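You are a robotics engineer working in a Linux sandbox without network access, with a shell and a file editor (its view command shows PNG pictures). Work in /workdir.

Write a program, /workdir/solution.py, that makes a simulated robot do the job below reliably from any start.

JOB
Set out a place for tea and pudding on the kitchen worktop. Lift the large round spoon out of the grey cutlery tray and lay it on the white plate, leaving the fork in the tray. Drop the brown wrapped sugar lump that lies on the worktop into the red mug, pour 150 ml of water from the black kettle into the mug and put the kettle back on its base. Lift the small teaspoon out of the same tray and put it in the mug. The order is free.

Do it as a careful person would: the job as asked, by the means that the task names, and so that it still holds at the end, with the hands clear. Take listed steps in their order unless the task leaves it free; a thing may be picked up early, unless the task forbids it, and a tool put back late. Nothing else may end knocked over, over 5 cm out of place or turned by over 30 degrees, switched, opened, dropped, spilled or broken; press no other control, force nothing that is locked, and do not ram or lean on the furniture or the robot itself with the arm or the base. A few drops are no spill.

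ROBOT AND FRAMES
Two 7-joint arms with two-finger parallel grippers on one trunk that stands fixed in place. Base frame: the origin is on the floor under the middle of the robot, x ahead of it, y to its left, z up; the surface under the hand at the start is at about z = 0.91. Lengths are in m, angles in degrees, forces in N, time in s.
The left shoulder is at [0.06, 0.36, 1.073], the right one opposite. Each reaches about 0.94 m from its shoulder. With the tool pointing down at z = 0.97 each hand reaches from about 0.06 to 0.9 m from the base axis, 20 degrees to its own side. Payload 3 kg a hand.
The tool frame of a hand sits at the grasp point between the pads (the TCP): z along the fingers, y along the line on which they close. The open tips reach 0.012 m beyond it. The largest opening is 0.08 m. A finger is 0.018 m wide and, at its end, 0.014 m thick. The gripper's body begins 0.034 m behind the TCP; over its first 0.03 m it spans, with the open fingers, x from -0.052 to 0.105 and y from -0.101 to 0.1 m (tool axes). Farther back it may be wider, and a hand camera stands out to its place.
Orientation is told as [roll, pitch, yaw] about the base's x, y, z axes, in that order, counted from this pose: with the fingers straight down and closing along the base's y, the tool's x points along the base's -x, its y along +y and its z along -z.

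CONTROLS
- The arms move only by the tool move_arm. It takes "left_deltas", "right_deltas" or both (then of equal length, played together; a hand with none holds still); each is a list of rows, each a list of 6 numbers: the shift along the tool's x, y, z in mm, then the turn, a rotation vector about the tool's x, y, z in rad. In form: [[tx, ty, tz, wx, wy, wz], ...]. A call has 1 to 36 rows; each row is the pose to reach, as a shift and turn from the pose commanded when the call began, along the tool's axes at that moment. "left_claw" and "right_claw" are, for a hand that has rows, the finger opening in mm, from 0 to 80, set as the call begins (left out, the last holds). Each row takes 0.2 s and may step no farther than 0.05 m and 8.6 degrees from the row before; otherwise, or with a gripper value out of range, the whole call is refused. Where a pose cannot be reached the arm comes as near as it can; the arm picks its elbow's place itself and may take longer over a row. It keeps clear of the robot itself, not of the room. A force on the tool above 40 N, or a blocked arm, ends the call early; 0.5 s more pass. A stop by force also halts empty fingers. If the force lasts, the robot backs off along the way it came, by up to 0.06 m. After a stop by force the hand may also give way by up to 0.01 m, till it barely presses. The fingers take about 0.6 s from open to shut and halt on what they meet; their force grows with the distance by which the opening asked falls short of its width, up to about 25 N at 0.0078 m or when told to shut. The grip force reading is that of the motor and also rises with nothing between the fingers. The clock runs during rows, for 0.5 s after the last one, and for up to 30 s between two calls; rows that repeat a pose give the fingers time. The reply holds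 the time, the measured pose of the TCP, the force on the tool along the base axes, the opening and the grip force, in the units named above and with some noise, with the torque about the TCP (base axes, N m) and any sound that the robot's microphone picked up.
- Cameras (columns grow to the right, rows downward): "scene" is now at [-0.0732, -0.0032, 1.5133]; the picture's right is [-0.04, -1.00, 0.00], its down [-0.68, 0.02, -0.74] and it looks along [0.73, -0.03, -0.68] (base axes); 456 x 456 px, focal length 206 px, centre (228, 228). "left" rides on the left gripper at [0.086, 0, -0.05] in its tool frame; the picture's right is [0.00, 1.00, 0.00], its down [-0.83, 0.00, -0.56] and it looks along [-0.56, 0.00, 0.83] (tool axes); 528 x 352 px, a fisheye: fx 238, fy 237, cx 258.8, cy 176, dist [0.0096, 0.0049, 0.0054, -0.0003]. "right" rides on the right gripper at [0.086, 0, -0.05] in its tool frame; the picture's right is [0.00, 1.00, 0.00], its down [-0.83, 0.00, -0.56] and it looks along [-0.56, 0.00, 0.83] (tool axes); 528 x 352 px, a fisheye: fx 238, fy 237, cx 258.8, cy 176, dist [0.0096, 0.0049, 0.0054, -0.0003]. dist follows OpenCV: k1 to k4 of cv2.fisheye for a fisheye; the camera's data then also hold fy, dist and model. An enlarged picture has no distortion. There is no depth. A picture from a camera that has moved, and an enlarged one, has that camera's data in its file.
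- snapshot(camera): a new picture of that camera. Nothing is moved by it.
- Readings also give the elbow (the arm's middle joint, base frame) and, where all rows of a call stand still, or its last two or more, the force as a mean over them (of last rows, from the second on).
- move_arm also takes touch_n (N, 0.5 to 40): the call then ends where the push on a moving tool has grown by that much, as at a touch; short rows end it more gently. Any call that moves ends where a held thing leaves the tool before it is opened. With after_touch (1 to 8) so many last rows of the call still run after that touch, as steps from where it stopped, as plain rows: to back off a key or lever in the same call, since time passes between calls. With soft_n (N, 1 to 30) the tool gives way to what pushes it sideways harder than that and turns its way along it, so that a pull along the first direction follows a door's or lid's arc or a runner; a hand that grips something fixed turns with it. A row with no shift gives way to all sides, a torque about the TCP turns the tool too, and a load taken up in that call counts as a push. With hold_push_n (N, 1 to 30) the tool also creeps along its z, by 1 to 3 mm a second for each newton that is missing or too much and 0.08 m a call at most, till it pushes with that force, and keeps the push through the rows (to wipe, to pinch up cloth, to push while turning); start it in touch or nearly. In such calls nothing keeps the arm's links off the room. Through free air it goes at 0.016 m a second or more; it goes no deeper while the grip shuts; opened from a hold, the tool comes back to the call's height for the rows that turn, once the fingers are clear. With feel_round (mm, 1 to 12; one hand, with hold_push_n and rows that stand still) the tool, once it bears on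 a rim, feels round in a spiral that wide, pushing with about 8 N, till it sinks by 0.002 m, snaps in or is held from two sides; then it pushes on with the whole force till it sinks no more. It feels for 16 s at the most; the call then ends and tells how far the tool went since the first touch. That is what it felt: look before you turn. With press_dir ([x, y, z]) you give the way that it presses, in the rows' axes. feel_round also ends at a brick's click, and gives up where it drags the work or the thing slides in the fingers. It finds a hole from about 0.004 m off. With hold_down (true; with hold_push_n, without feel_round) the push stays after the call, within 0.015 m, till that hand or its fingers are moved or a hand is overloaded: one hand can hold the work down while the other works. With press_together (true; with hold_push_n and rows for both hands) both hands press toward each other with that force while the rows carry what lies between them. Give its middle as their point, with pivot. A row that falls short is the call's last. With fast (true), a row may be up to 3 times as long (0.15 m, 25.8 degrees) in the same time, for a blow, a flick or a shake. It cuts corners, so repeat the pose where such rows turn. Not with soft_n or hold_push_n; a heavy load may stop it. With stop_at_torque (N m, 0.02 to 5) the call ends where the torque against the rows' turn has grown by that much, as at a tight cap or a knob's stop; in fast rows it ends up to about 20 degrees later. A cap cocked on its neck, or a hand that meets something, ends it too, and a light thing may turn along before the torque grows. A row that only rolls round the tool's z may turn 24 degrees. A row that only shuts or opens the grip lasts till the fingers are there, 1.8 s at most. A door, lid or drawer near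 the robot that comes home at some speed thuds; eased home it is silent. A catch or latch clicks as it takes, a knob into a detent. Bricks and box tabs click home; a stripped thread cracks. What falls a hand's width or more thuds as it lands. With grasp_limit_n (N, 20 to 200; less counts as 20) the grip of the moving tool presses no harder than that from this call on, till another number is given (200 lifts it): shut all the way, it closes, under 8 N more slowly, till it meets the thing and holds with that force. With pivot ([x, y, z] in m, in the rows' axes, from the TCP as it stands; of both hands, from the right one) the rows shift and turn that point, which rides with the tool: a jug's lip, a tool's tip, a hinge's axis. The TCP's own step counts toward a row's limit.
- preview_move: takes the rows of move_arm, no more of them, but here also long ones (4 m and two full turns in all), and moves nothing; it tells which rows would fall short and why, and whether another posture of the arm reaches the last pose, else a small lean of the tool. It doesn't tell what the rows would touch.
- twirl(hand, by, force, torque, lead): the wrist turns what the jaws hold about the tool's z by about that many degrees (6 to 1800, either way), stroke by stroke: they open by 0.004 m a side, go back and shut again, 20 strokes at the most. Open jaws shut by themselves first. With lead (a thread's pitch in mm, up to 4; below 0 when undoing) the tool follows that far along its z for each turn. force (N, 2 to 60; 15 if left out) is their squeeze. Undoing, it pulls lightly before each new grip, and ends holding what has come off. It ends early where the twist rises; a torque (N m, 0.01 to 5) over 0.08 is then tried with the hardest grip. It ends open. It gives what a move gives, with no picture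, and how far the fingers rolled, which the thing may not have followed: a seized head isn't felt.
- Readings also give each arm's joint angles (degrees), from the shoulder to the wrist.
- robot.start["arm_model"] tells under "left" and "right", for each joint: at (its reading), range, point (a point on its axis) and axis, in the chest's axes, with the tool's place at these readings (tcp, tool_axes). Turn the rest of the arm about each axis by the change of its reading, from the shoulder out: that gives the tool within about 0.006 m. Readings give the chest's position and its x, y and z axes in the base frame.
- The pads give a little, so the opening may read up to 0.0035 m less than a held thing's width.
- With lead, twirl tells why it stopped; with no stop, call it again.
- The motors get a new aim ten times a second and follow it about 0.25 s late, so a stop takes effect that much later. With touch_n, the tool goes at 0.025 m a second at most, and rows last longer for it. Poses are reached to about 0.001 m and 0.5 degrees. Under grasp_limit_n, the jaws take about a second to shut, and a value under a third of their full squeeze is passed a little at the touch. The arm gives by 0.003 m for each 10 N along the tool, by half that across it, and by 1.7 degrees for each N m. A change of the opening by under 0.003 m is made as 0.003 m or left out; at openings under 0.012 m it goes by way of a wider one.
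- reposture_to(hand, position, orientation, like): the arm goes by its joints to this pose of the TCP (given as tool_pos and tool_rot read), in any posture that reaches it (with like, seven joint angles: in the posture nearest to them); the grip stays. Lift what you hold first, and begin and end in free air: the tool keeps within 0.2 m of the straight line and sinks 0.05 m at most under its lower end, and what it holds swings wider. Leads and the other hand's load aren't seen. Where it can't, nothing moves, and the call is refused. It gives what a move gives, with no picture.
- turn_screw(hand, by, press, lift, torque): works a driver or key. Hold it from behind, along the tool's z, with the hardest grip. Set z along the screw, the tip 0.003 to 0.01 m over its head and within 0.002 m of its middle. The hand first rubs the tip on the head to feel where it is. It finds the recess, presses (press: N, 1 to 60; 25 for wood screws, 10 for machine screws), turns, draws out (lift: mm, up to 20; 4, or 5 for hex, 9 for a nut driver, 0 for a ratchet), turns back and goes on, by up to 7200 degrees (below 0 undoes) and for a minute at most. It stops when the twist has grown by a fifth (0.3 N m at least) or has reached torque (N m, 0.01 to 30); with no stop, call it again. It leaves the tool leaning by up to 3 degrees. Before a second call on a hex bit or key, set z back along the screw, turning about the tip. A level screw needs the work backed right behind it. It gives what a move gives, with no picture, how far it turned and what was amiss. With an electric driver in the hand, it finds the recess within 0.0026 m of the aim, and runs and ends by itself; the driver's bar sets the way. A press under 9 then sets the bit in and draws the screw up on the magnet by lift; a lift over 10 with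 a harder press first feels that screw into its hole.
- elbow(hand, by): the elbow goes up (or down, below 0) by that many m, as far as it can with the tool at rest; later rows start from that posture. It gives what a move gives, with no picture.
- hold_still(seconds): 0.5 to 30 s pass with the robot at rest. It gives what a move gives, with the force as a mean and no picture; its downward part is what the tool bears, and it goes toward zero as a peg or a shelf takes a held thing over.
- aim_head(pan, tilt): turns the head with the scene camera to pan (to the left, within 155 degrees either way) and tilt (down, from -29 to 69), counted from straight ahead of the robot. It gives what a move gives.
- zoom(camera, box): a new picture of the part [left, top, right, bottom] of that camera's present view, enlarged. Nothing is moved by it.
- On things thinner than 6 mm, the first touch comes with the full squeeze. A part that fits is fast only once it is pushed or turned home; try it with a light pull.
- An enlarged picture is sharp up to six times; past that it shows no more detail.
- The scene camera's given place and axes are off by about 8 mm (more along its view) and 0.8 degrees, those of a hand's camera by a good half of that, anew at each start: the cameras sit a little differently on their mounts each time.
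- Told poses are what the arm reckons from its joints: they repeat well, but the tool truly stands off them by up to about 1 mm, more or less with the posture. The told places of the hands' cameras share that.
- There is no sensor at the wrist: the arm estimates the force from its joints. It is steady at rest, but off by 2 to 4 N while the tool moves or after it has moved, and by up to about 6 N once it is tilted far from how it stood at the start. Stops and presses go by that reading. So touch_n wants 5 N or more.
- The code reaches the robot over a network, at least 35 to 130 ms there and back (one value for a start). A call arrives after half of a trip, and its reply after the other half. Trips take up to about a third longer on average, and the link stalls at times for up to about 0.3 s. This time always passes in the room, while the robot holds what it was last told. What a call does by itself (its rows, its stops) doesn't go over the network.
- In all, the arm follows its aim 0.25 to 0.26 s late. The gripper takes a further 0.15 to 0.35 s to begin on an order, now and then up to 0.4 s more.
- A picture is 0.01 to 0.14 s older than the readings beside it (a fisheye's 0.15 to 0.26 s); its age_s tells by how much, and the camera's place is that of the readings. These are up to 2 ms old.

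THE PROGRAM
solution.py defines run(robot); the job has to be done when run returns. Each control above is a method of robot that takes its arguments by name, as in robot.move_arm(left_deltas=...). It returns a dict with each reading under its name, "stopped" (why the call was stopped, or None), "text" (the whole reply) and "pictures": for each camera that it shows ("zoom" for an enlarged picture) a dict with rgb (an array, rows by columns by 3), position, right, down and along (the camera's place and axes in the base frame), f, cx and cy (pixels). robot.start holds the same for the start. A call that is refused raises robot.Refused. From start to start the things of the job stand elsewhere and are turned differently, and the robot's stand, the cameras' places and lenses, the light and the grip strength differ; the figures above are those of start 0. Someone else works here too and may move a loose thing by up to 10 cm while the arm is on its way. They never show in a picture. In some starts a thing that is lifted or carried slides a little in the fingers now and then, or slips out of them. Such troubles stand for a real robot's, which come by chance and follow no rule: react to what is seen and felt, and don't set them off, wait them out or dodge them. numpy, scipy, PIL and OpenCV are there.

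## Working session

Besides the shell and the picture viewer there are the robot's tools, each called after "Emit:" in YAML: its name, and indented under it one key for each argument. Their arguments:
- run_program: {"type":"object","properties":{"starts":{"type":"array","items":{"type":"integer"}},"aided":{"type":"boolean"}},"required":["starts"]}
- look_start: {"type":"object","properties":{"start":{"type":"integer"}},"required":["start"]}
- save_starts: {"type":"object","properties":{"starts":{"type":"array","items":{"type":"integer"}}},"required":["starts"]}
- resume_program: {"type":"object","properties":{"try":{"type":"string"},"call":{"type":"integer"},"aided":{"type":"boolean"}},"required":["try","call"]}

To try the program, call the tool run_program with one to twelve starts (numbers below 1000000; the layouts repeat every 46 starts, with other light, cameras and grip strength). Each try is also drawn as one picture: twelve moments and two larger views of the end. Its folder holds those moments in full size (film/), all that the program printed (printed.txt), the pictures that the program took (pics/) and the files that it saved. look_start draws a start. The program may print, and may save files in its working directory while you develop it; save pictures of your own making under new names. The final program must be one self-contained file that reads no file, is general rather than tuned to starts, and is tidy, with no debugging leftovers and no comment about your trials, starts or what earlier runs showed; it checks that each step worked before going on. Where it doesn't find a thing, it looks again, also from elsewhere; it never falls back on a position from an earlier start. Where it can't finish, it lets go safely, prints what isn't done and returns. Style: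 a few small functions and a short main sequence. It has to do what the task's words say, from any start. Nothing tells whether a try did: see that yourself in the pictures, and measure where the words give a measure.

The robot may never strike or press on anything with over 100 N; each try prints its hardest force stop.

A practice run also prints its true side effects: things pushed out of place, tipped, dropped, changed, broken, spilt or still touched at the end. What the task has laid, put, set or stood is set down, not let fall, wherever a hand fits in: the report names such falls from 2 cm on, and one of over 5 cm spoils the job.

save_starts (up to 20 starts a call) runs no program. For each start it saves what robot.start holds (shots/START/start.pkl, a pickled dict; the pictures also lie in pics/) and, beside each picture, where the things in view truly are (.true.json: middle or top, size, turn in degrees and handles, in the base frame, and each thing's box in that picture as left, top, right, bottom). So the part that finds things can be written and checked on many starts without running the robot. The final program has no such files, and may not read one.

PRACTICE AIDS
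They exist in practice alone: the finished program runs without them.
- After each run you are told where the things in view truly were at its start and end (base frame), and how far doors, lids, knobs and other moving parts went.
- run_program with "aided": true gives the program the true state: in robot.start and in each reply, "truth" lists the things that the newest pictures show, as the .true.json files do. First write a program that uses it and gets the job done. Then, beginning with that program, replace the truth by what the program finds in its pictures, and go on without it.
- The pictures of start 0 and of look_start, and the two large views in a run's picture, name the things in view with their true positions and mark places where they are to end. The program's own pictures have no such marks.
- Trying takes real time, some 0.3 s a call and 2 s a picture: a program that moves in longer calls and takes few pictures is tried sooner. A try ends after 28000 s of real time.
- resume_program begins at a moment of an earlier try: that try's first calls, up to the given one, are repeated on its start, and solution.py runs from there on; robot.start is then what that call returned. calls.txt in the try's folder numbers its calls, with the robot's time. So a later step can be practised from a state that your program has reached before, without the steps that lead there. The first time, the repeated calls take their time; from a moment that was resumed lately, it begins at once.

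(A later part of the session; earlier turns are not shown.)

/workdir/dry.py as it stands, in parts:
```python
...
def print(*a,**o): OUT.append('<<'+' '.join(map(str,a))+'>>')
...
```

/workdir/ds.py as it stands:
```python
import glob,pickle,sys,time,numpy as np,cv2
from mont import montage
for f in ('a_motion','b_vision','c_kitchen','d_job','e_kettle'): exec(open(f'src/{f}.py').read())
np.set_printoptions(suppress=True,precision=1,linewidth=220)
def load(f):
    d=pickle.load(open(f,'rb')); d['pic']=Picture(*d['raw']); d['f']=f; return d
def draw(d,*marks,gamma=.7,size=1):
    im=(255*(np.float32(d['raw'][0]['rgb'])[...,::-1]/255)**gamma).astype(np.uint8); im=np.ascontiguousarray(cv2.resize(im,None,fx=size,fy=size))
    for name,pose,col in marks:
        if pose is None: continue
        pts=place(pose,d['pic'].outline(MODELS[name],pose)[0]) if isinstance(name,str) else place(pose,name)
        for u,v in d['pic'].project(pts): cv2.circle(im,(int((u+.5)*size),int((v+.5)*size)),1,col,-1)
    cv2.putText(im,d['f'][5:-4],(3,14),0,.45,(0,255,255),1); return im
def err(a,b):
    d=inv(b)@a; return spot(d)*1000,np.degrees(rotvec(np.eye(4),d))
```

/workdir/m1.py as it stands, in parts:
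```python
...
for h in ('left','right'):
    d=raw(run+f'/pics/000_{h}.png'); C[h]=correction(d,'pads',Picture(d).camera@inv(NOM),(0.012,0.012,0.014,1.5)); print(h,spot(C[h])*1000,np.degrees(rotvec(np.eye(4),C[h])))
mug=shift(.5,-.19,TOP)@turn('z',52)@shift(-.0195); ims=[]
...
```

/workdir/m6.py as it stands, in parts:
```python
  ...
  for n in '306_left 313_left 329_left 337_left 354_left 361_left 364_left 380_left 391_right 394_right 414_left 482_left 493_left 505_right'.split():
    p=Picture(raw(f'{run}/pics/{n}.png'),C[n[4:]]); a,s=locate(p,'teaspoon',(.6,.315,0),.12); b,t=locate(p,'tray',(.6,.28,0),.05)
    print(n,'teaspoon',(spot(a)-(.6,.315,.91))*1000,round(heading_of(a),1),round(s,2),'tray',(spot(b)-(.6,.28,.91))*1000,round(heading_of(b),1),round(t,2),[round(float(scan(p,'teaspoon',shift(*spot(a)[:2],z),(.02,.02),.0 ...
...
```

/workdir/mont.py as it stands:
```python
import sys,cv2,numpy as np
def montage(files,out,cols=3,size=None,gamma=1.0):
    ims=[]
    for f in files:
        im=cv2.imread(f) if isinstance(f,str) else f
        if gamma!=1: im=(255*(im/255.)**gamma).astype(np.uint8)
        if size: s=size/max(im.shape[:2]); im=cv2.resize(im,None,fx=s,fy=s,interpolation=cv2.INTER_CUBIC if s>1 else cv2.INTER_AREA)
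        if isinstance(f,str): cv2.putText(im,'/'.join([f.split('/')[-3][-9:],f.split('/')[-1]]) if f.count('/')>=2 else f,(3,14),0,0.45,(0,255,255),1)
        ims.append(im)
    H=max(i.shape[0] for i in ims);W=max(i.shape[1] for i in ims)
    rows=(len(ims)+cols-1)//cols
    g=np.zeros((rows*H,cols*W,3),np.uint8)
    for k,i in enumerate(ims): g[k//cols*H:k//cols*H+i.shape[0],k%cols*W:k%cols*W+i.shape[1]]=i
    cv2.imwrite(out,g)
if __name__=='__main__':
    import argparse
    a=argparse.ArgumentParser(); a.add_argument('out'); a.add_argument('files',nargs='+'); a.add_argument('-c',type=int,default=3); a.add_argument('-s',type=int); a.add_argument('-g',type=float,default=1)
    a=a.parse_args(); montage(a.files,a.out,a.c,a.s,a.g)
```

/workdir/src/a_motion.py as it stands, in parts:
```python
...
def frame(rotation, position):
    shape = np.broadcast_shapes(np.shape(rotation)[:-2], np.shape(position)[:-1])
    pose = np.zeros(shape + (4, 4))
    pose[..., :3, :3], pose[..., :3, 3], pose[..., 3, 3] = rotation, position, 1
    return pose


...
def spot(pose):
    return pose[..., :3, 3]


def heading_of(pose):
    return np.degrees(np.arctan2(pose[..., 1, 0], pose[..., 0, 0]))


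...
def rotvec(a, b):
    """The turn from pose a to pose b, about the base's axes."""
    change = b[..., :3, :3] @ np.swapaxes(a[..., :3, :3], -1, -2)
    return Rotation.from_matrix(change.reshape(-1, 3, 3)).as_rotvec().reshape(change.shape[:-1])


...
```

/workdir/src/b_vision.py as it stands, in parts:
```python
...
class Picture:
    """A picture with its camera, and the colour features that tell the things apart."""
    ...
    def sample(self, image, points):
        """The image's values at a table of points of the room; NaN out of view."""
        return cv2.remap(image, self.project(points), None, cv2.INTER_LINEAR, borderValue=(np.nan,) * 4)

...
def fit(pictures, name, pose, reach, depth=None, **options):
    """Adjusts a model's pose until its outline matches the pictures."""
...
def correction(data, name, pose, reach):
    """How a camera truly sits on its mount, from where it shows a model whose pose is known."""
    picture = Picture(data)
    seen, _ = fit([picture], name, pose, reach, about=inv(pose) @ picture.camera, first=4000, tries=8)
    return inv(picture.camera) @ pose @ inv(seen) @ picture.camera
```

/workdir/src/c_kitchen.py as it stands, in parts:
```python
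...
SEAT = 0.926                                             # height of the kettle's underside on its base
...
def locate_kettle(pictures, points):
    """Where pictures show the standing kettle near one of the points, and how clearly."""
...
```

View /workdir/runs/059_start325/film.png

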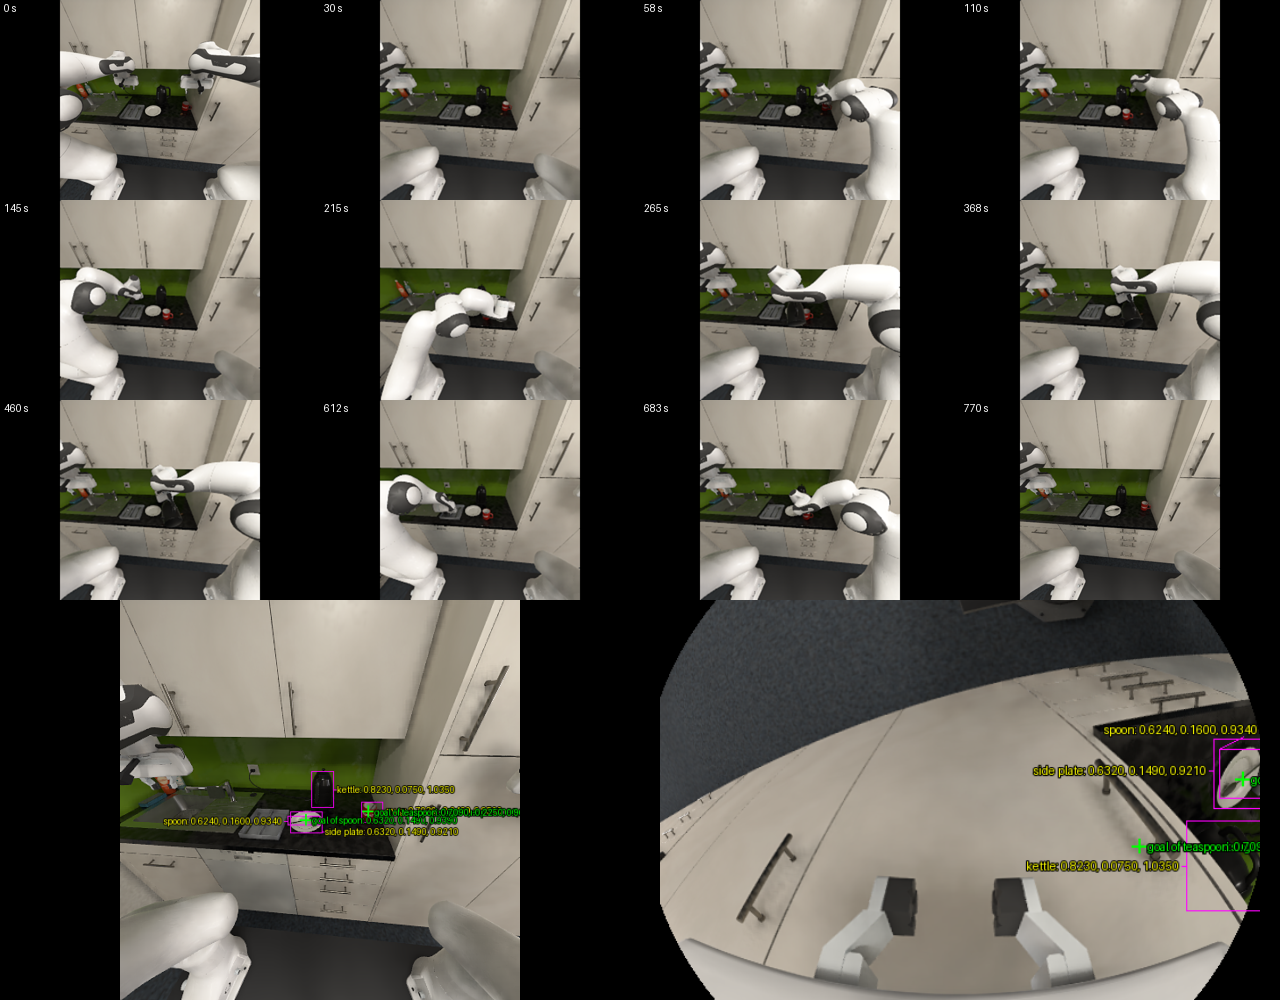

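```bash
cd /workdir && ls src && wc -l src/* && grep -n "^def \|^class \|    def " solution.py | tr '\n' ';' | cut -c1-9000
```

```text
a_motion.py
b_vision.py
c_kitchen.py
d_job.py
devtools.py
e_kettle.py
exp1.py
exp2.py
f_main.py
kdev.py
x1.py
x2.py
x3.py
x4.py
x5.py
x6.py
x7.py
x8.py
x9.py
  391 src/a_motion.py
  211 src/b_vision.py
  146 src/c_kitchen.py
  258 src/d_job.py
  140 src/devtools.py
  296 src/e_kettle.py
   41 src/exp1.py
   24 src/exp2.py
   42 src/f_main.py
   31 src/kdev.py
   19 src/x1.py
    9 src/x2.py
   16 src/x3.py
   22 src/x4.py
   27 src/x5.py
   18 src/x6.py
   38 src/x7.py
   14 src/x8.py
   16 src/x9.py
 1759 total
47:class Failed(Exception):;51:def search(score, low, high, count=200, rounds=20, first=1000):;66:def frame(rotation, position):;73:def shift(x=0, y=0, z=0):;77:def turn(axis, degrees):;82:def tool(heading, lean=0, spin=0):;87:def place(pose, points):;91:def spot(pose):;95:def heading_of(pose):;99:def wrap(degrees):;103:def rotvec(a, b):;109:def blend(a, b, share):;115:def between(a, b, steps):;121:def beyond(a, b):;126:def distance(poses, points, but=()):;140:def least_gap(a, b, reach):;147:def fingers(opening):;156:class Arm:;159:    def __init__(self, robot, hand, poses, readings):;184:    def read(self, name):;188:    def q(self):;192:    def pose(self):;198:    def links(self, q):;206:    def forward(self, q):;209:    def balls(self, q):;213:    def solve(self, pose, q, rounds):;227:    def clearance(self, q, load, but=()):;237:    def rate(self, path, q, but, leeway):;250:    def plan(self, path, bounds=(), onward=False, but=(), effort=1):;256:        def score(values):;268:    def note(self, reply):;275:    def reposture(self, pose, q):;279:    def stretch(self, rows):;286:    def move(self, *poses, step=0.03, swing=6, rest=0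, **options):;306:    def go(self, *poses, **options):;311:    def touch(self, pose):;318:    def grip(self, opening):;326:    def route(self, goal, shortest):;332:        def free(a, b, room):;337:        def nearest(tree, postures):;362:    def travel(self, goal):;378:    def park(self):;383:    def clear_out(self):;395:def joined(*shapes):;399:def moved(pose, shape):;403:def edge(a, b, normal, count=8):;408:def ring(radius, z, side=1):;413:def oblong(x, y, z):;418:def curve(knots, spacing=2.5):;426:def lathe(x, profile):;431:def tube(radius, knots):;437:def cutlery(end, neck, head):;443:def bowl(middle, length, width):;482:class Picture:;485:    def __init__(self, data, correction=np.eye(4)):;497:    def project(self, points):;504:    def sample(self, image, points):;508:    def detail(self, blur):;512:    def hide(self, feature, points):;515:    def outline(self, model, pose):;527:    def skin(self, model, pose):;534:    def contrast(self, feature, outline, poses, depth):;543:def varied(values):;548:def best(findings):;552:def adjust(score, pose, reach, about=np.eye(4), first=600, rounds=22, tries=1):;561:def fit(pictures, name, pose, reach, depth=None, **options):;566:    def score(poses):;573:def scan(picture, name, pose, reach, step):;597:def correction(data, name, pose, reach):;611:def apart(a, b):;615:def viewing(point, heading, lean, spin, away):;620:def locate(picture, name, point, reach):;630:def locate_kettle(pictures, points):;639:class Kitchen:;642:    def __init__(self, robot):;651:    def get_ready(self):;664:    def snapshot(self, camera):;668:    def photo(self, camera, points=None):;677:    def park(self):;681:    def survey(self):;695:    def sees(self, picture, name, near=None, reach=0.13):;702:    def stays(self, picture, name):;710:    def choose(self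, task, path, bounds, but=(), effort=2, busy=None):;723:    def view(self, point, headings=(-180, 180), leans=(0, 30), aways=(0.2, 0.26), wish=0):;727:        def path(heading, lean, spin, away):;734:    def find(self, name, hint=None):;755:def hop(start, goal, bow):;760:def on_tips(lean):;770:def carrying(how, start, grasp, values):;778:def passable(kitchen, how):;784:def take(kitchen, how):;786:    def path(*values):;807:def bring(kitchen, how, arm, grasp):;824:def release(arm, opening, back=0.1):;831:def drop_sugar(kitchen):;832:    def grasp(heading, lean, ahead):;837:    def delivery(start, grasp, heading, lean, *bow):;850:def sugar_in_mug(kitchen):;859:def free_handle(kitchen, name, along):;866:    def path(flip, aside):;882:def lay_spoon(kitchen):;884:    def grasp(along, aside, lean, flip):;888:    def delivery(start, grasp, heading, *bow):;905:def spoon_on_plate(kitchen):;911:def stand_teaspoon(kitchen):;915:    def grasp(along, aside, lean):;918:    def delivery(start, grasp, heading, pitch, *bow):;921:        def tip_at(ahead, height, pitch):;939:def teaspoon_in_mug(kitchen):;952:def move_mug(kitchen):;956:    def grasp(azimuth, lean, flip):;962:    def delivery(start, grasp, heading, short, *bow):;977:def mug_at_goal(kitchen):;982:def fetch_mug(kitchen):;997:def return_mug(kitchen):;1019:def on_handle(lean, aside, dip, flip):;1025:def on_knob(heading, lean, flip):;1029:def hanging(aside):;1034:def rocked(grasp):;1039:def reaching(aside):;1044:def pouring(mug, heading, tilt, side=0):;1051:def swing(stand, over, bow):;1059:def pour_path(poses, stand, grasp, heading, side, *bow):;1068:def lift_path(poses, stand, aside, *values):;1074:def azimuth(poses):;1079:def on_base(poses, azimuth):;1083:def find_kettle(kitchen):;1097:def plan_stroke(kitchen, by, hold, bounds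):;1101:    def path(part, *values):;1110:def stroke(kitchen, by):;1126:def turn_kettle(kitchen):;1140:def in_hand(arm, picture, grasp):;1150:def near_base(kitchen, seized):;1158:        def likeness(poses):;1165:def seize_kettle(kitchen):;1183:def water(picture, mug):;1199:def gauge(kitchen, arm, grasp):;1210:def pour(kitchen, arm, grasp, heading, side):;1214:    def aim(tilt, side=0):;1235:def set_kettle_down(kitchen, seized, seat):;1250:def serve(kitchen, arm, grasp, seat):;1252:    def path(*values):;1267:def pour_water(kitchen):;1290:def water_poured(kitchen):;1299:def let_go(kitchen):;1309:def safely(kitchen, *actions):;1318:def attempt(kitchen, step, check):;1330:def run(robot):;
```

```bash
cd /workdir && cat src/e_kettle.py src/f_main.py
```

```text
# ---------------------------------------------------------------- the kettle (its x points to the handle)

VOLUME = 150                                     # ml
LIP = np.array([-0.06, 0, 0.196])                # where the water leaves
BAR = shift(0.1115, 0, 0.159)                    # the point of the handle at which it hangs in the shut fingers
HULL = np.concatenate([ring(radius, z)[0][::5] for radius, z in ((0.076, 0), (0.074, 0.075), (0.071, 0.15), (0.052, 0.208))]
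                      + [[(-0.009, 0, 0.242), (0.056, -0.098, 0.022)]])
POUR_BOUNDS = [(0, 240), (-1, 1), (-0.15, 0.05), (-0.1, 0.1), (0, 0.06)]

# What is noted as the kettle is seized: the arm, its picture, the kettle's pose, the tool's pose in the kettle's frame,
# and the upward force on the empty hand.
Seized = namedtuple('Seized', 'arm picture stood grasp unloaded')


def on_handle(lean, aside, dip, flip):
    """The tool's pose on the upper bend of the handle, and its cost."""
    bend = shift(0.079, 0, 0.16) @ tool(180, lean) @ shift(z=-0.033) @ turn('x', aside) @ turn('y', dip)
    return bend @ turn('z', 180 * (flip > 0)) @ shift(z=-0.003), (aside / 150) ** 2 + (dip / 100) ** 2


def on_knob(heading, lean, flip):
    return shift(-0.01, 0, 0.231) @ tool(heading, lean, 180 * (flip > 0)) @ shift(z=-0.003), ((lean - 55) / 70) ** 2


def hanging(aside):
    """The tool's pose with the fingers shut round the handle's bar."""
    return BAR @ tool(180 - aside, 90, 180) @ shift(z=0.0183)


def rocked(grasp):
    """The same once the kettle is tipped, and has sunk against the fingers."""
    return BAR @ turn('y', -13) @ inv(BAR) @ grasp


def reaching(aside):
    """The same before the fingers shut."""
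    return shift(0.001, 0, -0.009) @ hanging(aside) @ shift(z=0.003)


def pouring(mug, heading, tilt, side=0):
    """The kettle's pose with its lip over the mug, or to one side of that."""
    back, up = np.interp(tilt, [45, 62], [0.05, 0.018]), np.interp(tilt, [45, 60, 70, 85], [0.12, 0.066, 0.039, 0.024])
    aside = 0.065 * np.sign(side) + 0.045 * side
    return shift(*spot(mug)) @ turn('z', heading) @ shift(back, aside, RIM + up) @ turn('y', -tilt) @ shift(*-LIP)


def swing(stand, over, bow):
    """The kettle's poses from above its stand to a tilted pose; it tilts late."""
    start, end = (spot(pose @ shift(*LIP)) for pose in (shift(z=0.05) @ stand, over))
    change = wrap(heading_of(over) - heading_of(stand))
    return [frame(np.eye(3), start + (end - start) * share + np.stack(bow, -1) * np.sin(np.pi * share))
            @ turn('z', heading_of(stand) + change * share) @ turn('y', -45 * share ** 2) @ shift(*-LIP) for share in np.linspace(0, 1, 10)]


def pour_path(poses, stand, grasp, heading, side, *bow):
    """The tool's way from above the kettle's stand to a full pour. The camera has to face the side on which the mug shows."""
    way = [pose @ grasp for pose in swing(stand, pouring(poses['mug'], heading, 45), bow)]
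    way += [pouring(poses['mug'], heading, tilt, side * out) @ rocked(grasp)
            for tilt, out in ((55, 0.01), (66, 1), (77, 0), (79, 1), (89, 0), (100, 0), (92, 1))]
    averted = np.maximum(np.sign(side) * grasp[..., 1, 2] - 0.15, 0)
    return Path(way, 2 * averted + (1 - np.abs(side)) / 5, {0: place(inv(grasp), HULL), 10: place(inv(rocked(grasp)), HULL)})


def lift_path(poses, stand, aside, *values):
    onward, start = pour_path(poses, stand, hanging(aside), *values), stand @ reaching(aside)
    return Path([start @ shift(z=-0.07), start] + onward.poses, onward.cost + (aside / 90) ** 2,
                {0: fingers(40), **{stop + 2: load for stop, load in onward.loads.items()}})


def azimuth(poses):
    """Where the handle points, counted from the back wall round by the front."""
    return (heading_of(poses['kettle']) - heading_of(poses['room'])) % 360


def on_base(poses, azimuth):
    return shift(*spot(poses['kettle'])) @ turn('z', heading_of(poses['room']) + azimuth)


def find_kettle(kitchen):
    """Measures the standing kettle from two sides: where it was last seen, else all along the wall."""
    poses = kitchen.poses
    known = [spot(poses['kettle'])] if 'kettle' in poses else []
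    for x, y, _ in [*known, *place(poses['room'], [(-0.18, y, 0) for y in (0.2, 0.4, 0.6)])]:
        pictures = [kitchen.view((x, y, SEAT + 0.13), sorted((0, 2 * wish)), (65, 85), (0.25, 0.32), wish) for wish in (-35, 35)]
        pose, score = locate_kettle(pictures, [(x, y, SEAT)])
        if score > MODELS['kettle'].least and apart(pose, shift(x, y)) < 0.115:
            poses['kettle'] = pose
            poses.setdefault('base', pose)
            return
    raise Failed('the kettle is nowhere to be seen')


def plan_stroke(kitchen, by, hold, bounds):
    """Gives the arm, its posture and the tool's poses that turn the kettle on its base by up to that much, and how far they do."""
    poses = kitchen.poses

    def path(part, *values):
        grasp, cost = hold(*values)
        turning = [on_base(poses, azimuth(poses) + part * share) @ grasp for share in np.linspace(0, 1, 9)]
        return Path([turning[0] @ shift(z=-0.06), *turning, turning[-1] @ shift(z=-0.05)], cost + np.abs(by - part) / 300, {0: fingers(48)})

    values, q, arm = kitchen.choose('turn the kettle', path, [sorted((np.clip(by, -15, 15), by)), *bounds, (-1, 1)], ['kettle handle'])
    return arm, q, path(*values).poses[1:-1], values[0]


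def stroke(kitchen, by):
    """Turns the kettle by its handle. Where that is out of reach, the lid's knob has to do; it slips unless it goes slowly."""
    try:
        pace, (arm, q, way, part) = 4, plan_stroke(kitchen, np.clip(by, -110, 110), on_handle, [(15, 75), (-65, 65), (-25, 25)])
    except Failed:
        pace, (arm, q, way, part) = 0.4, plan_stroke(kitchen, np.clip(by, -40, 40), on_knob, [(-180, 180), (30, 80)])
    arm.travel(q)
    arm.grip(48)
    arm.go(way[0], step=0.008, touch_n=12)
    if not 0.015 < arm.grip(0) < 0.035:
        raise Failed('the fingers missed the kettle')
    arm.go(*way[1:], step=0.008, swing=pace)
    kitchen.poses['kettle'] = on_base(kitchen.poses, azimuth(kitchen.poses) + part)
    release(arm, 48, 0.05)


def turn_kettle(kitchen):
    """Turns the handle to where an arm can lift the kettle and pour."""
    poses = kitchen.poses
    find_kettle(kitchen)
    (wanted, *_), *_ = kitchen.choose('pour', lambda turned, *values: lift_path(poses, on_base(poses, turned), *values),
                                      [(90, 300), (-30, 30)] + POUR_BOUNDS, ['kettle'], 3)
    for _ in range(8):
        if abs(wanted - azimuth(poses)) < 7:
            return
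        stroke(kitchen, wanted - azimuth(poses))
        find_kettle(kitchen)
    raise Failed('the kettle does not turn')


def in_hand(arm, picture, grasp):
    """The tool's pose in the frame of the tipped kettle, which rocks in the fingers."""
    pose = arm.pose @ shift(z=-0.0183) @ frame(grasp[:3, :3].T, (0, 0, 0)) @ inv(BAR)
    for reach, depth in (((0.002, 0.002, 0.004, 13, 1, 3), 0.005), ((0.002, 0.002, 0.002, 2, 0.5, 1), 0.002)):
        pose, score = fit([picture], 'kettle', pose, reach, depth, about=BAR, first=2000)
    if score < MODELS['kettle'].least / 2:
        raise Failed('the kettle does not hang in the fingers')
    return inv(pose) @ arm.pose


def near_base(kitchen, seized):
    """The pose of the kettle that hangs over its base, from how it looked there when it was seized."""
    arm, before, stood, grasp, _ = seized
    picture, pose, points = kitchen.photo(arm.hand), arm.pose @ inv(grasp), before.skin(MODELS['kettle'], stood)
    points = points[points[:, 2] > 0.08]
    for blur, reach in ((2, (0.002, 0.002, 0.014, 14, 8, 4)), (0.5, (0.001, 0.001, 0.004, 2, 2, 1))):
        look, image = before.sample(before.detail(blur), place(stood[None], points)), picture.detail(blur)

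        def likeness(poses):
            return -np.nanmean(np.sqrt(0.01 + (picture.sample(image, place(poses, points)) - look) ** 2 @ np.float32([1, 1, 1])), 1)

        pose, _ = adjust(likeness, pose, reach, BAR)
    return pose


def seize_kettle(kitchen):
    """Shuts the fingers round the handle of the standing kettle."""
    poses = kitchen.poses
    (aside, *_), q, arm = kitchen.choose('lift the kettle', lambda *values: lift_path(poses, poses['kettle'], *values),
                                         [(-30, 30)] + POUR_BOUNDS, ['kettle'])
    arm.travel(q)
    arm.grip(40)
    arm.go(poses['kettle'] @ reaching(aside), step=0.008, touch_n=12)
    unloaded = arm.read('contact_force')[2]
    if arm.grip(0) > 0.006:
        raise Failed('the fingers do not shut round the handle')
    arm.go(poses['kettle'] @ shift(z=-0.005) @ hanging(aside), step=0.002)
    picture = kitchen.photo(arm.hand)
    stood, _ = fit([picture], 'kettle', poses['kettle'], (0.002, 0.002, 0, 8), 0.005, about=BAR)
    stood, _ = fit([picture], 'kettle', stood, (0.002, 0.002, 0.003, 2), about=BAR)
    return Seized(arm, picture, stood, inv(stood) @ arm.pose, unloaded)


def water(picture, mug):
    """How much (ml) the mug holds, from the height at which its inner wall turns bluish."""
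    heights, eye = np.arange(0.006, 0.08, 0.0005), spot(picture.camera)
    wall = place(mug, ring(0.0346, 0)[0][:, None] + heights[:, None] * (0, 0, 1))
    mouth = wall + (eye - wall) * (TOP + RIM - wall[..., 2:]) / (eye[2] - wall[..., 2:])
    r, g, b = np.moveaxis(picture.sample(picture.rgb + 1, wall), -1, 0)
    shown = np.linalg.norm((mouth - spot(mug))[..., :2], axis=-1) < 0.033
    blue = np.where(shown & (g > 0.5 * np.nanpercentile(g[shown], 90)), np.log(b / r), np.nan)
    steps = np.clip(blue[:, :-6] - blue[:, 6:], -0.15, 0.15)
    counts = np.isfinite(steps).sum(0)
    steps = ndimage.gaussian_filter1d(np.nansum(steps, 0) / (counts + 4), 1)
    log('water', heights[steps.argmax() + 3] * 1000, steps.max(), counts[[10, 40, 80]])
    if counts[heights[3:-3] > 0.03].min() < 4:
        raise Failed('the inside of the mug is hidden')
    return (heights[steps.argmax() + 3] - 0.007) * 3760 if steps.max() > 0.03 else 0


def gauge(kitchen, arm, grasp):
    """Reads the mug's level with the hand that holds the kettle beside it. Gives the grasp as it is now."""
    mug, picture = kitchen.poses['mug'], kitchen.photo(arm.hand)
    if not kitchen.stays(picture, 'mug'):
        raise Failed('the mug has been moved')
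    close = kitchen.photo(arm.hand, place(mug, ring(0.05, RIM)[0]))
    mug, _ = fit([close], 'mug', mug, (0.008, 0.008))
    kitchen.volume = water(close, fit([close], 'mug', mug, (0.001, 0.001), depth=0.001)[0])
    return in_hand(arm, picture, grasp)


def pour(kitchen, arm, grasp, heading, side):
    """Pours in short dips and reads the level after each. The dips deepen till water comes, and grow shallow toward the end."""
    tipped = rocked(grasp)

    def aim(tilt, side=0):
        stray = place(tipped @ inv(grasp), [LIP])[0] - LIP
        return pouring(kitchen.poses['mug'], heading, tilt, side) @ shift(*-stray) @ tipped

    dry, dip, volumes = 71, 3.5, []              # a tilt at which no water comes, and how far a dip goes beyond it
    while dry < 100 and len(volumes) < 30:
        arm.go(aim(dry - 5, side), step=0.012, swing=2.5)
        grasp = gauge(kitchen, arm, tipped)
        volumes.append(kitchen.volume)
        log('tilt', dry + dip, 'dip', dip, 'volume', kitchen.volume)
        if kitchen.volume > VOLUME - 4:
            return
        if kitchen.volume < volumes[0] + 5:
            dry += dip
        else:
            dose, wanted = volumes[-1] - volumes[-2], min(35, 0.65 * (VOLUME - kitchen.volume))
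            dry, dip = dry + dose / 38, np.clip(dip + (wanted - dose) / 11, -2, 6.5)
        arm.go(aim(dry - 5), step=0.012, swing=2.5)
        arm.go(*[aim(dry + dip)] * 3, aim(dry - 5), step=0.012, swing=2.5, rest=5)
    raise Failed('the kettle is empty')


def set_kettle_down(kitchen, seized, seat):
    """Lowers the kettle onto its base until it stands there as it did before, and lets go."""
    arm = seized.arm
    for rise in (0, 0.02, 0.02):
        arm.move(shift(z=rise) @ arm.pose, step=0.004)
        for _ in range(2):
            arm.move(shift(z=0.015) @ seat @ inv(near_base(kitchen, seized)) @ arm.pose, step=0.005, swing=2)
        arm.move(shift(z=-0.02) @ arm.pose, step=0.002)
        kitchen.poses['kettle'] = near_base(kitchen, seized)
        log('stands', spot(inv(seat) @ kitchen.poses['kettle']) * 1000, np.degrees(rotvec(seat, kitchen.poses['kettle'])))
        if np.linalg.norm(spot(kitchen.poses['kettle']) - spot(seat)) < 0.009:
            break
    arm.move(shift(z=-0.004) @ arm.pose)
    release(arm, 40, 0.07)


def serve(kitchen, arm, grasp, seat):
    """Carries the lifted kettle to the mug, pours, and comes back through the same postures."""
    def path(*values):
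        return pour_path(kitchen.poses, seat, grasp, *values)

    values, *_ = kitchen.choose('carry the kettle on', path, POUR_BOUNDS, ['kettle'], busy=arm)
    way = path(*values).poses[:10]
    arm.go(*way, step=0.02, swing=3)
    posture = arm.q
    try:
        pour(kitchen, arm, grasp, *values[:2])
    finally:
        arm.go(way[-1], step=0.02, swing=3)
        arm.travel(posture)
        arm.go(*way[::-1], step=0.02, swing=3)


def pour_water(kitchen):
    poses = kitchen.poses
    fetch_mug(kitchen)
    turn_kettle(kitchen)
    kitchen.survey()
    if apart(poses['mug'], poses['goal']) > 0.05:
        raise Failed('the mug has been moved')
    seized = seize_kettle(kitchen)
    arm, seat = seized.arm, seized.stood
    if apart(seat, poses['base']) > 0.015:
        seat = frame(seat[:3, :3], spot(poses['base']))
    del poses['kettle']
    try:
        arm.go(shift(z=0.055) @ arm.pose, step=0.004)
        hangs = near_base(kitchen, seized)
        log('weight', seized.unloaded, arm.read('contact_force')[2])
        if seized.unloaded - arm.read('contact_force')[2] < 3:
            raise Failed('the kettle does not hang in the fingers')
        seat = seat @ turn('z', heading_of(inv(seat) @ hangs))
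        serve(kitchen, arm, inv(hangs) @ arm.pose, seat)
    finally:
        set_kettle_down(kitchen, seized, seat)


def water_poured(kitchen):
    """Tells whether the level last read was right, and the kettle stands on its base."""
    if kitchen.volume > VOLUME - 10:
        find_kettle(kitchen)
        return apart(kitchen.poses['kettle'], kitchen.poses['base']) < 0.02


# ---------------------------------------------------------------- the job

def let_go(kitchen):
    """Puts what a hand holds back the way it came, and gets the hands clear."""
    for arm in kitchen.arms:
        if not arm.parked:
            if arm.trail and arm.read('width') > 0.001:
                arm.move(*arm.trail[::-1], step=0.01, touch_n=10)
            arm.grip(np.clip(1000 * arm.read('width') + 20, 30, 80))
            arm.move(arm.pose @ shift(z=-0.05), step=0.01, touch_n=10)


def safely(kitchen, *actions):
    """Gives what the last of the actions gives. Where one fails, it says why and lets go."""
    try:
        return [action(kitchen) for action in actions][-1]
    except Failed as trouble:
        print(trouble)
        let_go(kitchen)


def attempt(kitchen, step, check):
    """Takes a step from a fresh survey until it is seen to have worked. Tells whether it has."""
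    for _ in range(8):
        safely(kitchen, Kitchen.survey, step)
        if safely(kitchen, check):
            return True


STEPS = [(pour_water, water_poured), (drop_sugar, sugar_in_mug), (stand_teaspoon, teaspoon_in_mug),
         (return_mug, mug_at_goal), (lay_spoon, spoon_on_plate)]


def run(robot):
    kitchen = Kitchen(robot)
    ready = any(safely(kitchen, Kitchen.get_ready) for _ in range(3))
    for step, check in STEPS:
        if not (ready and attempt(kitchen, step, check)):
            print('not done:', step.__name__.replace('_', ' '))
    safely(kitchen, Kitchen.park)
```

```bash
cd /workdir && P=runs/059_start325/pics && python3 mont.py mine/m1.png $P/148_right.png $P/152_right.png $P/157_right.png $P/296_right.png $P/300_right.png $P/304_right.png $P/311_right.png $P/315_right.png $P/325_zoom.png -c 3 -g 0.6
```

```text
(no output)
```

View /workdir/mine/m1.png

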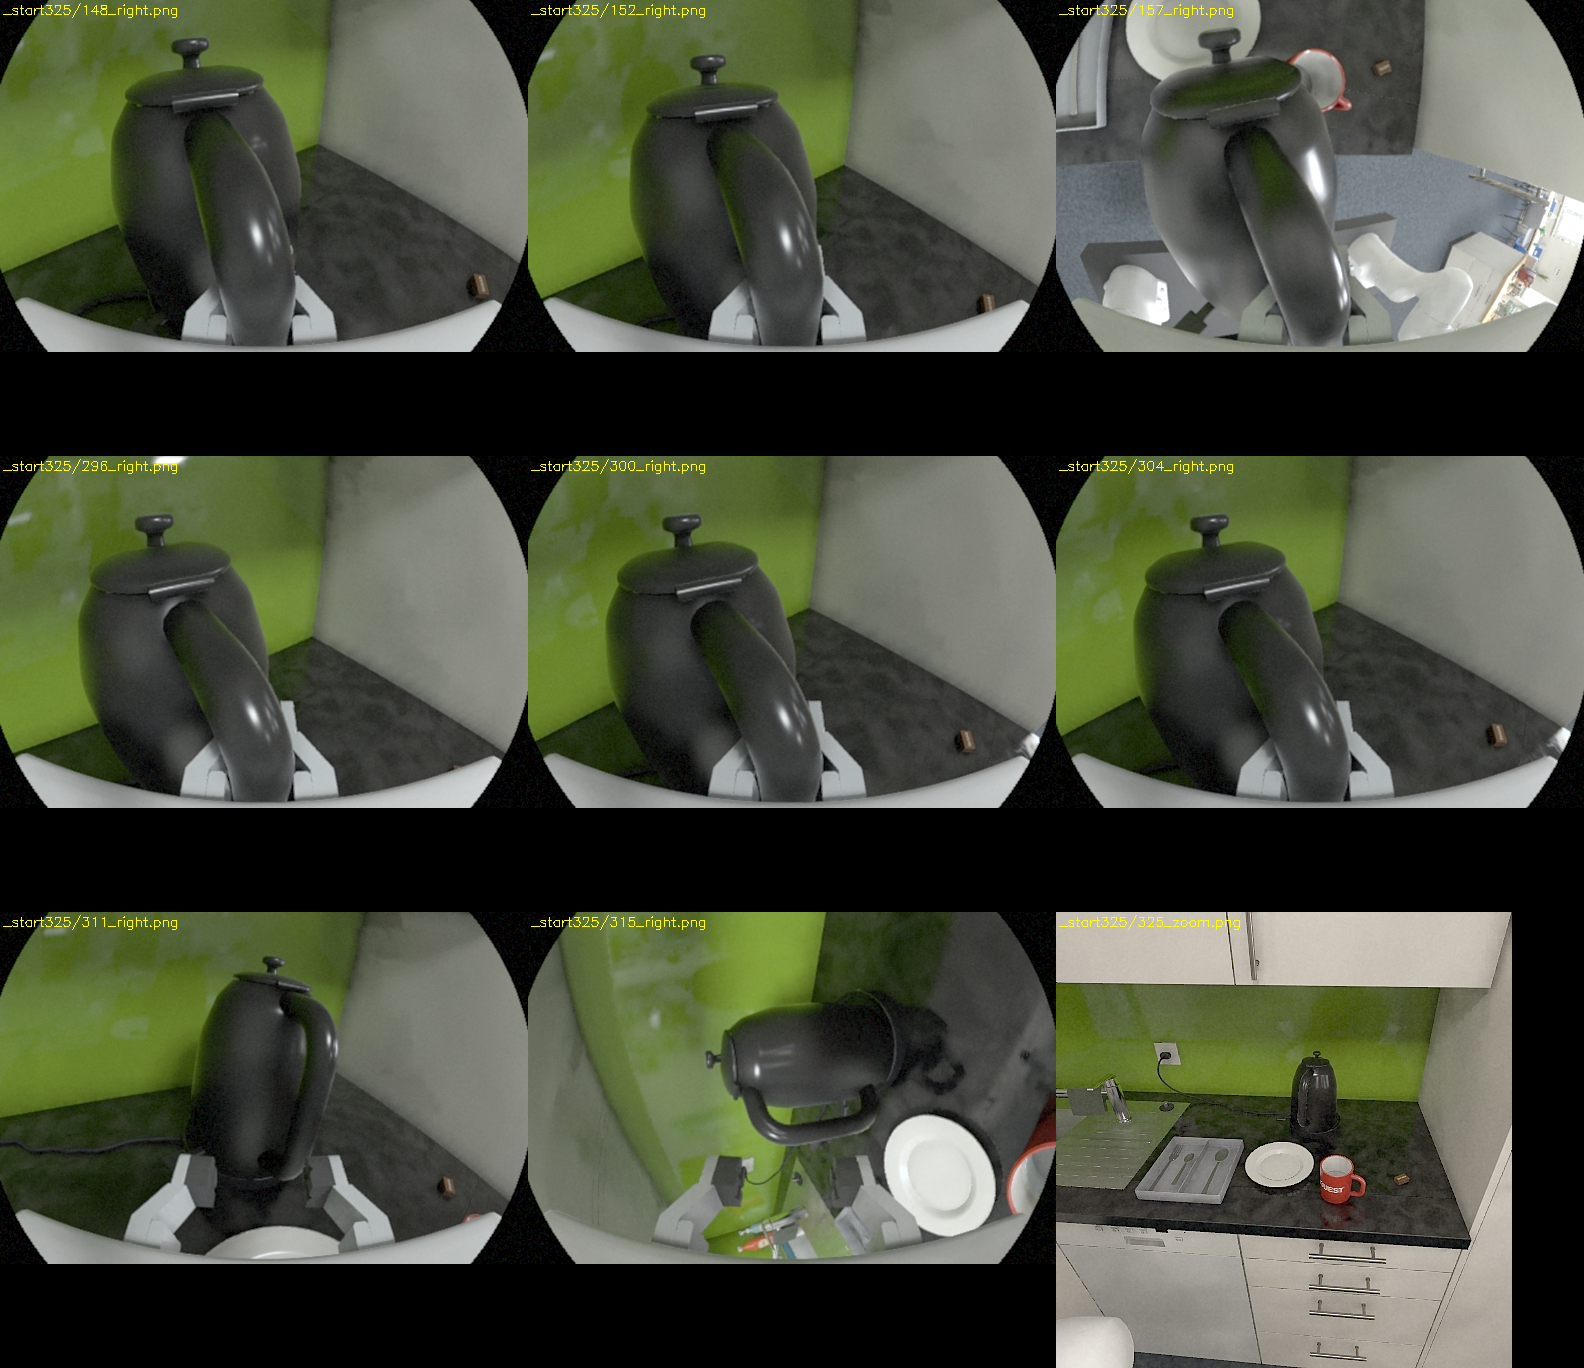

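```bash
cd /workdir && export OMP_NUM_THREADS=1 OPENBLAS_NUM_THREADS=1 && cat > k325.py <<'E'
from ds import *
import json
import ds; ds.log=lambda *a:None
def raw(f):
    d=json.load(open(f[:-4]+'.json')); d['rgb']=cv2.imread(f)[...,::-1]; return d
NOM=frame(Rotation.from_matrix(np.transpose([(0,1,0),(-.8274,0,-.5616),(-.5616,0,.8274)])).as_matrix(),(.086,0,-.05))
run='runs/059_start325'; C={}
for h in ('left','right'):
    d=raw(run+f'/pics/000_{h}.png'); C[h]=correction(d,'pads',Picture(d).camera@inv(NOM),(0.014,0.014,0.02,2))
ims=[]
for n in ('061_right','066_right','124_left','129_left','136_zoom','311_right','315_right','325_zoom','431_zoom'):
    h=n.split('_')[1]; p=Picture(raw(f'{run}/pics/{n}.png'),C.get(h,np.eye(4)))
    c=np.array([.86,.065,.95]); f=c-spot(p.camera); f/=np.linalg.norm(f); r=np.cross(f,(0,0,1)); r/=np.linalg.norm(r); u=np.cross(r,f)
    y,x=np.mgrid[.13:-.1:460j,-.125:.125:500j]
    im=np.nan_to_num(p.sample(p.rgb,c+x[...,None]*r+y[...,None]*u))
    im=np.ascontiguousarray(np.uint8(255*np.clip(im/110,0,1)**.6)[...,::-1]); cv2.putText(im,n,(3,14),0,.5,(0,255,255),1); ims.append(im)
cv2.imwrite('mine/m1.png',np.vstack([np.hstack(ims[i:i+3]) for i in (0,3,6)]))
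for ns in (('124_left','129_left'),('311_right','315_right')):
    ps=[Picture(raw(f'{run}/pics/{n}.png'),C[n.split('_')[1]]) for n in ns]
    pose,sc=locate_kettle(ps,[(.86,.065,SEAT)]); print(ns,spot(pose).round(4),heading_of(pose),sc)
    for _ in range(3):
        p2,sc=fit(ps,'kettle',pose,(.01,.01,.01,3,5,5),tries=3); print('   free',spot(p2).round(4),np.degrees(rotvec(pose,p2)).round(1),round(sc,3))
E
python3 k325.py; sed -n 1,60p src/c_kitchen.py; grep -n "SEAT\|'kettle'" src/b_vision.py src/a_motion.py
```

```text
('124_left', '129_left') [0.9 0.1 0.9] 161.93589124211047 0.6533217430114746
   free [0.9 0.1 0.9] [-0.6 -0.9 -0. ] 0.656
   free [0.9 0.1 0.9] [-0.6 -1.  -0.1] 0.657
   free [0.9 0.1 0.9] [-0.6 -1.1 -0. ] 0.657
('311_right', '315_right') [0.9 0.1 0.9] 166.5124956227595 0.555277943611145
   free [0.8 0.1 0.9] [ 2.1  1.5 -0.4] 0.631
   free [0.8 0.1 0.9] [ 1.   2.4 -1.2] 0.63
   free [0.8 0.1 0.9] [ 2.1  1.5 -0.4] 0.631


# ---------------------------------------------------------------- the kitchen as the robot knows it

CAMERA = shift(0.086, 0, -0.05) @ turn('y', -26)         # a hand's camera in the tool frame; z is the middle of its free view
SEAT = 0.926                                             # height of the kettle's underside on its base
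LEVELS = dict.fromkeys(('spoon', 'teaspoon'), (0.913, 0.921, 0.93, 0.94))


def apart(a, b):
    return np.linalg.norm((spot(a) - spot(b))[..., :2], axis=-1)


def viewing(point, heading, lean, spin, away):
    """The tool's pose at which its camera looks at a point."""
    return shift(*point) @ tool(heading, lean, spin) @ shift(z=-away) @ inv(CAMERA)


def locate(picture, name, point, reach):
    """Where a close picture shows a thing near a point, and how clearly."""
    pose, score = best(scan(picture, name, shift(*point[:2], z), (reach, reach), 0.0015) for z in LEVELS.get(name, [TOP]))
    if name == 'spoon' and MODELS[name].least < score < scan(picture, 'fork', pose, (0.01, 0.01), 0.0015)[1]:
        picture.hide('colour', place(pose @ shift(0.06), ring(0.035, 0)[0]))
        return locate(picture, name, point, reach)
    rise = 0.004 * (name in LEVELS)
    return fit([picture], name, shift(z=rise) @ pose, (0.003, 0.003, 1.25 * rise, 5))[0], score


def locate_kettle(pictures, points):
    """Where pictures show the standing kettle near one of the points, and how clearly."""
    rough = [fit(pictures, 'kettle body', shift(x, y, SEAT), (0.12, 0.12), depth=0.012)[0] for x, y, _ in points]
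    body, _ = best(fit(pictures, 'kettle body', pose, (0.025, 0.025), first=100) for pose in rough)
    turned = [fit(pictures, 'kettle', pose, (0.025, 0.025, 0, 5), first=200, rounds=7) for pose in body @ turn('z', np.arange(0, 360, 10))]
    likeliest = sorted(turned, key=lambda found: found[1])[-5:]
    return best(fit(pictures, 'kettle', pose, (0.008, 0.008, 0, 6), first=200, rounds=14) for pose, _ in likeliest)


class Kitchen:
    """Keeps the poses of the room and the things up to date from pictures, and picks the arm for a move."""

    def __init__(self, robot):
        self.robot, self.readings, self.poses = robot, dict(robot.start), {'head': np.eye(4)}
        self.volume = 0                          # of the water in the mug (ml)
        left, right = self.arms = [Arm(robot, hand, self.poses, self.readings) for hand in ('left', 'right')]
        left.other, right.other = right, left
        self.corrections = {'scene': np.eye(4)}
        for arm in self.arms:
            self.corrections[arm.hand] = correction(robot.start['pictures'][arm.hand], 'pads', arm.pose, (0.014, 0.014, 0.02, 2))

    def get_ready(self):
        """Finds the room, sends the arms to rest and sets the head's camera true. Tells whether it has."""
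        hands = [self.photo(arm.hand) for arm in self.arms]
        room, _ = fit([self.photo('scene')], 'room', shift(1), (0.4, 0.8, 0, 70), depth=0.066, first=20000)
        room, _ = fit(hands, 'room', room, (0.07, 0.07, 0, 4), depth=0.03)
        self.poses['room'], score = fit(hands, 'room', room, (0.015, 0.015, 0, 1.5))
        if score < MODELS['room'].least:
            raise Failed('the worktop is not seen')
        for arm in self.arms:
            arm.clear_out()
        self.corrections['scene'] = correction(self.snapshot('scene'), 'room', self.poses['room'], (0, 0, 0, 2, 2, 2))
src/b_vision.py:85:    'kettle': Model('colour', joined(JUG, KNOB, HANDLE), True, 0.002, 0.5),
src/a_motion.py:33:        'kettle': [(0, 0, 0, 0, -1, 0.15, 0.075), (0, 0, 0, 0, -1, 0.215, 0.058), (-0.01, -0.01, 0, 0, -1, 0.238, 0.013),
```

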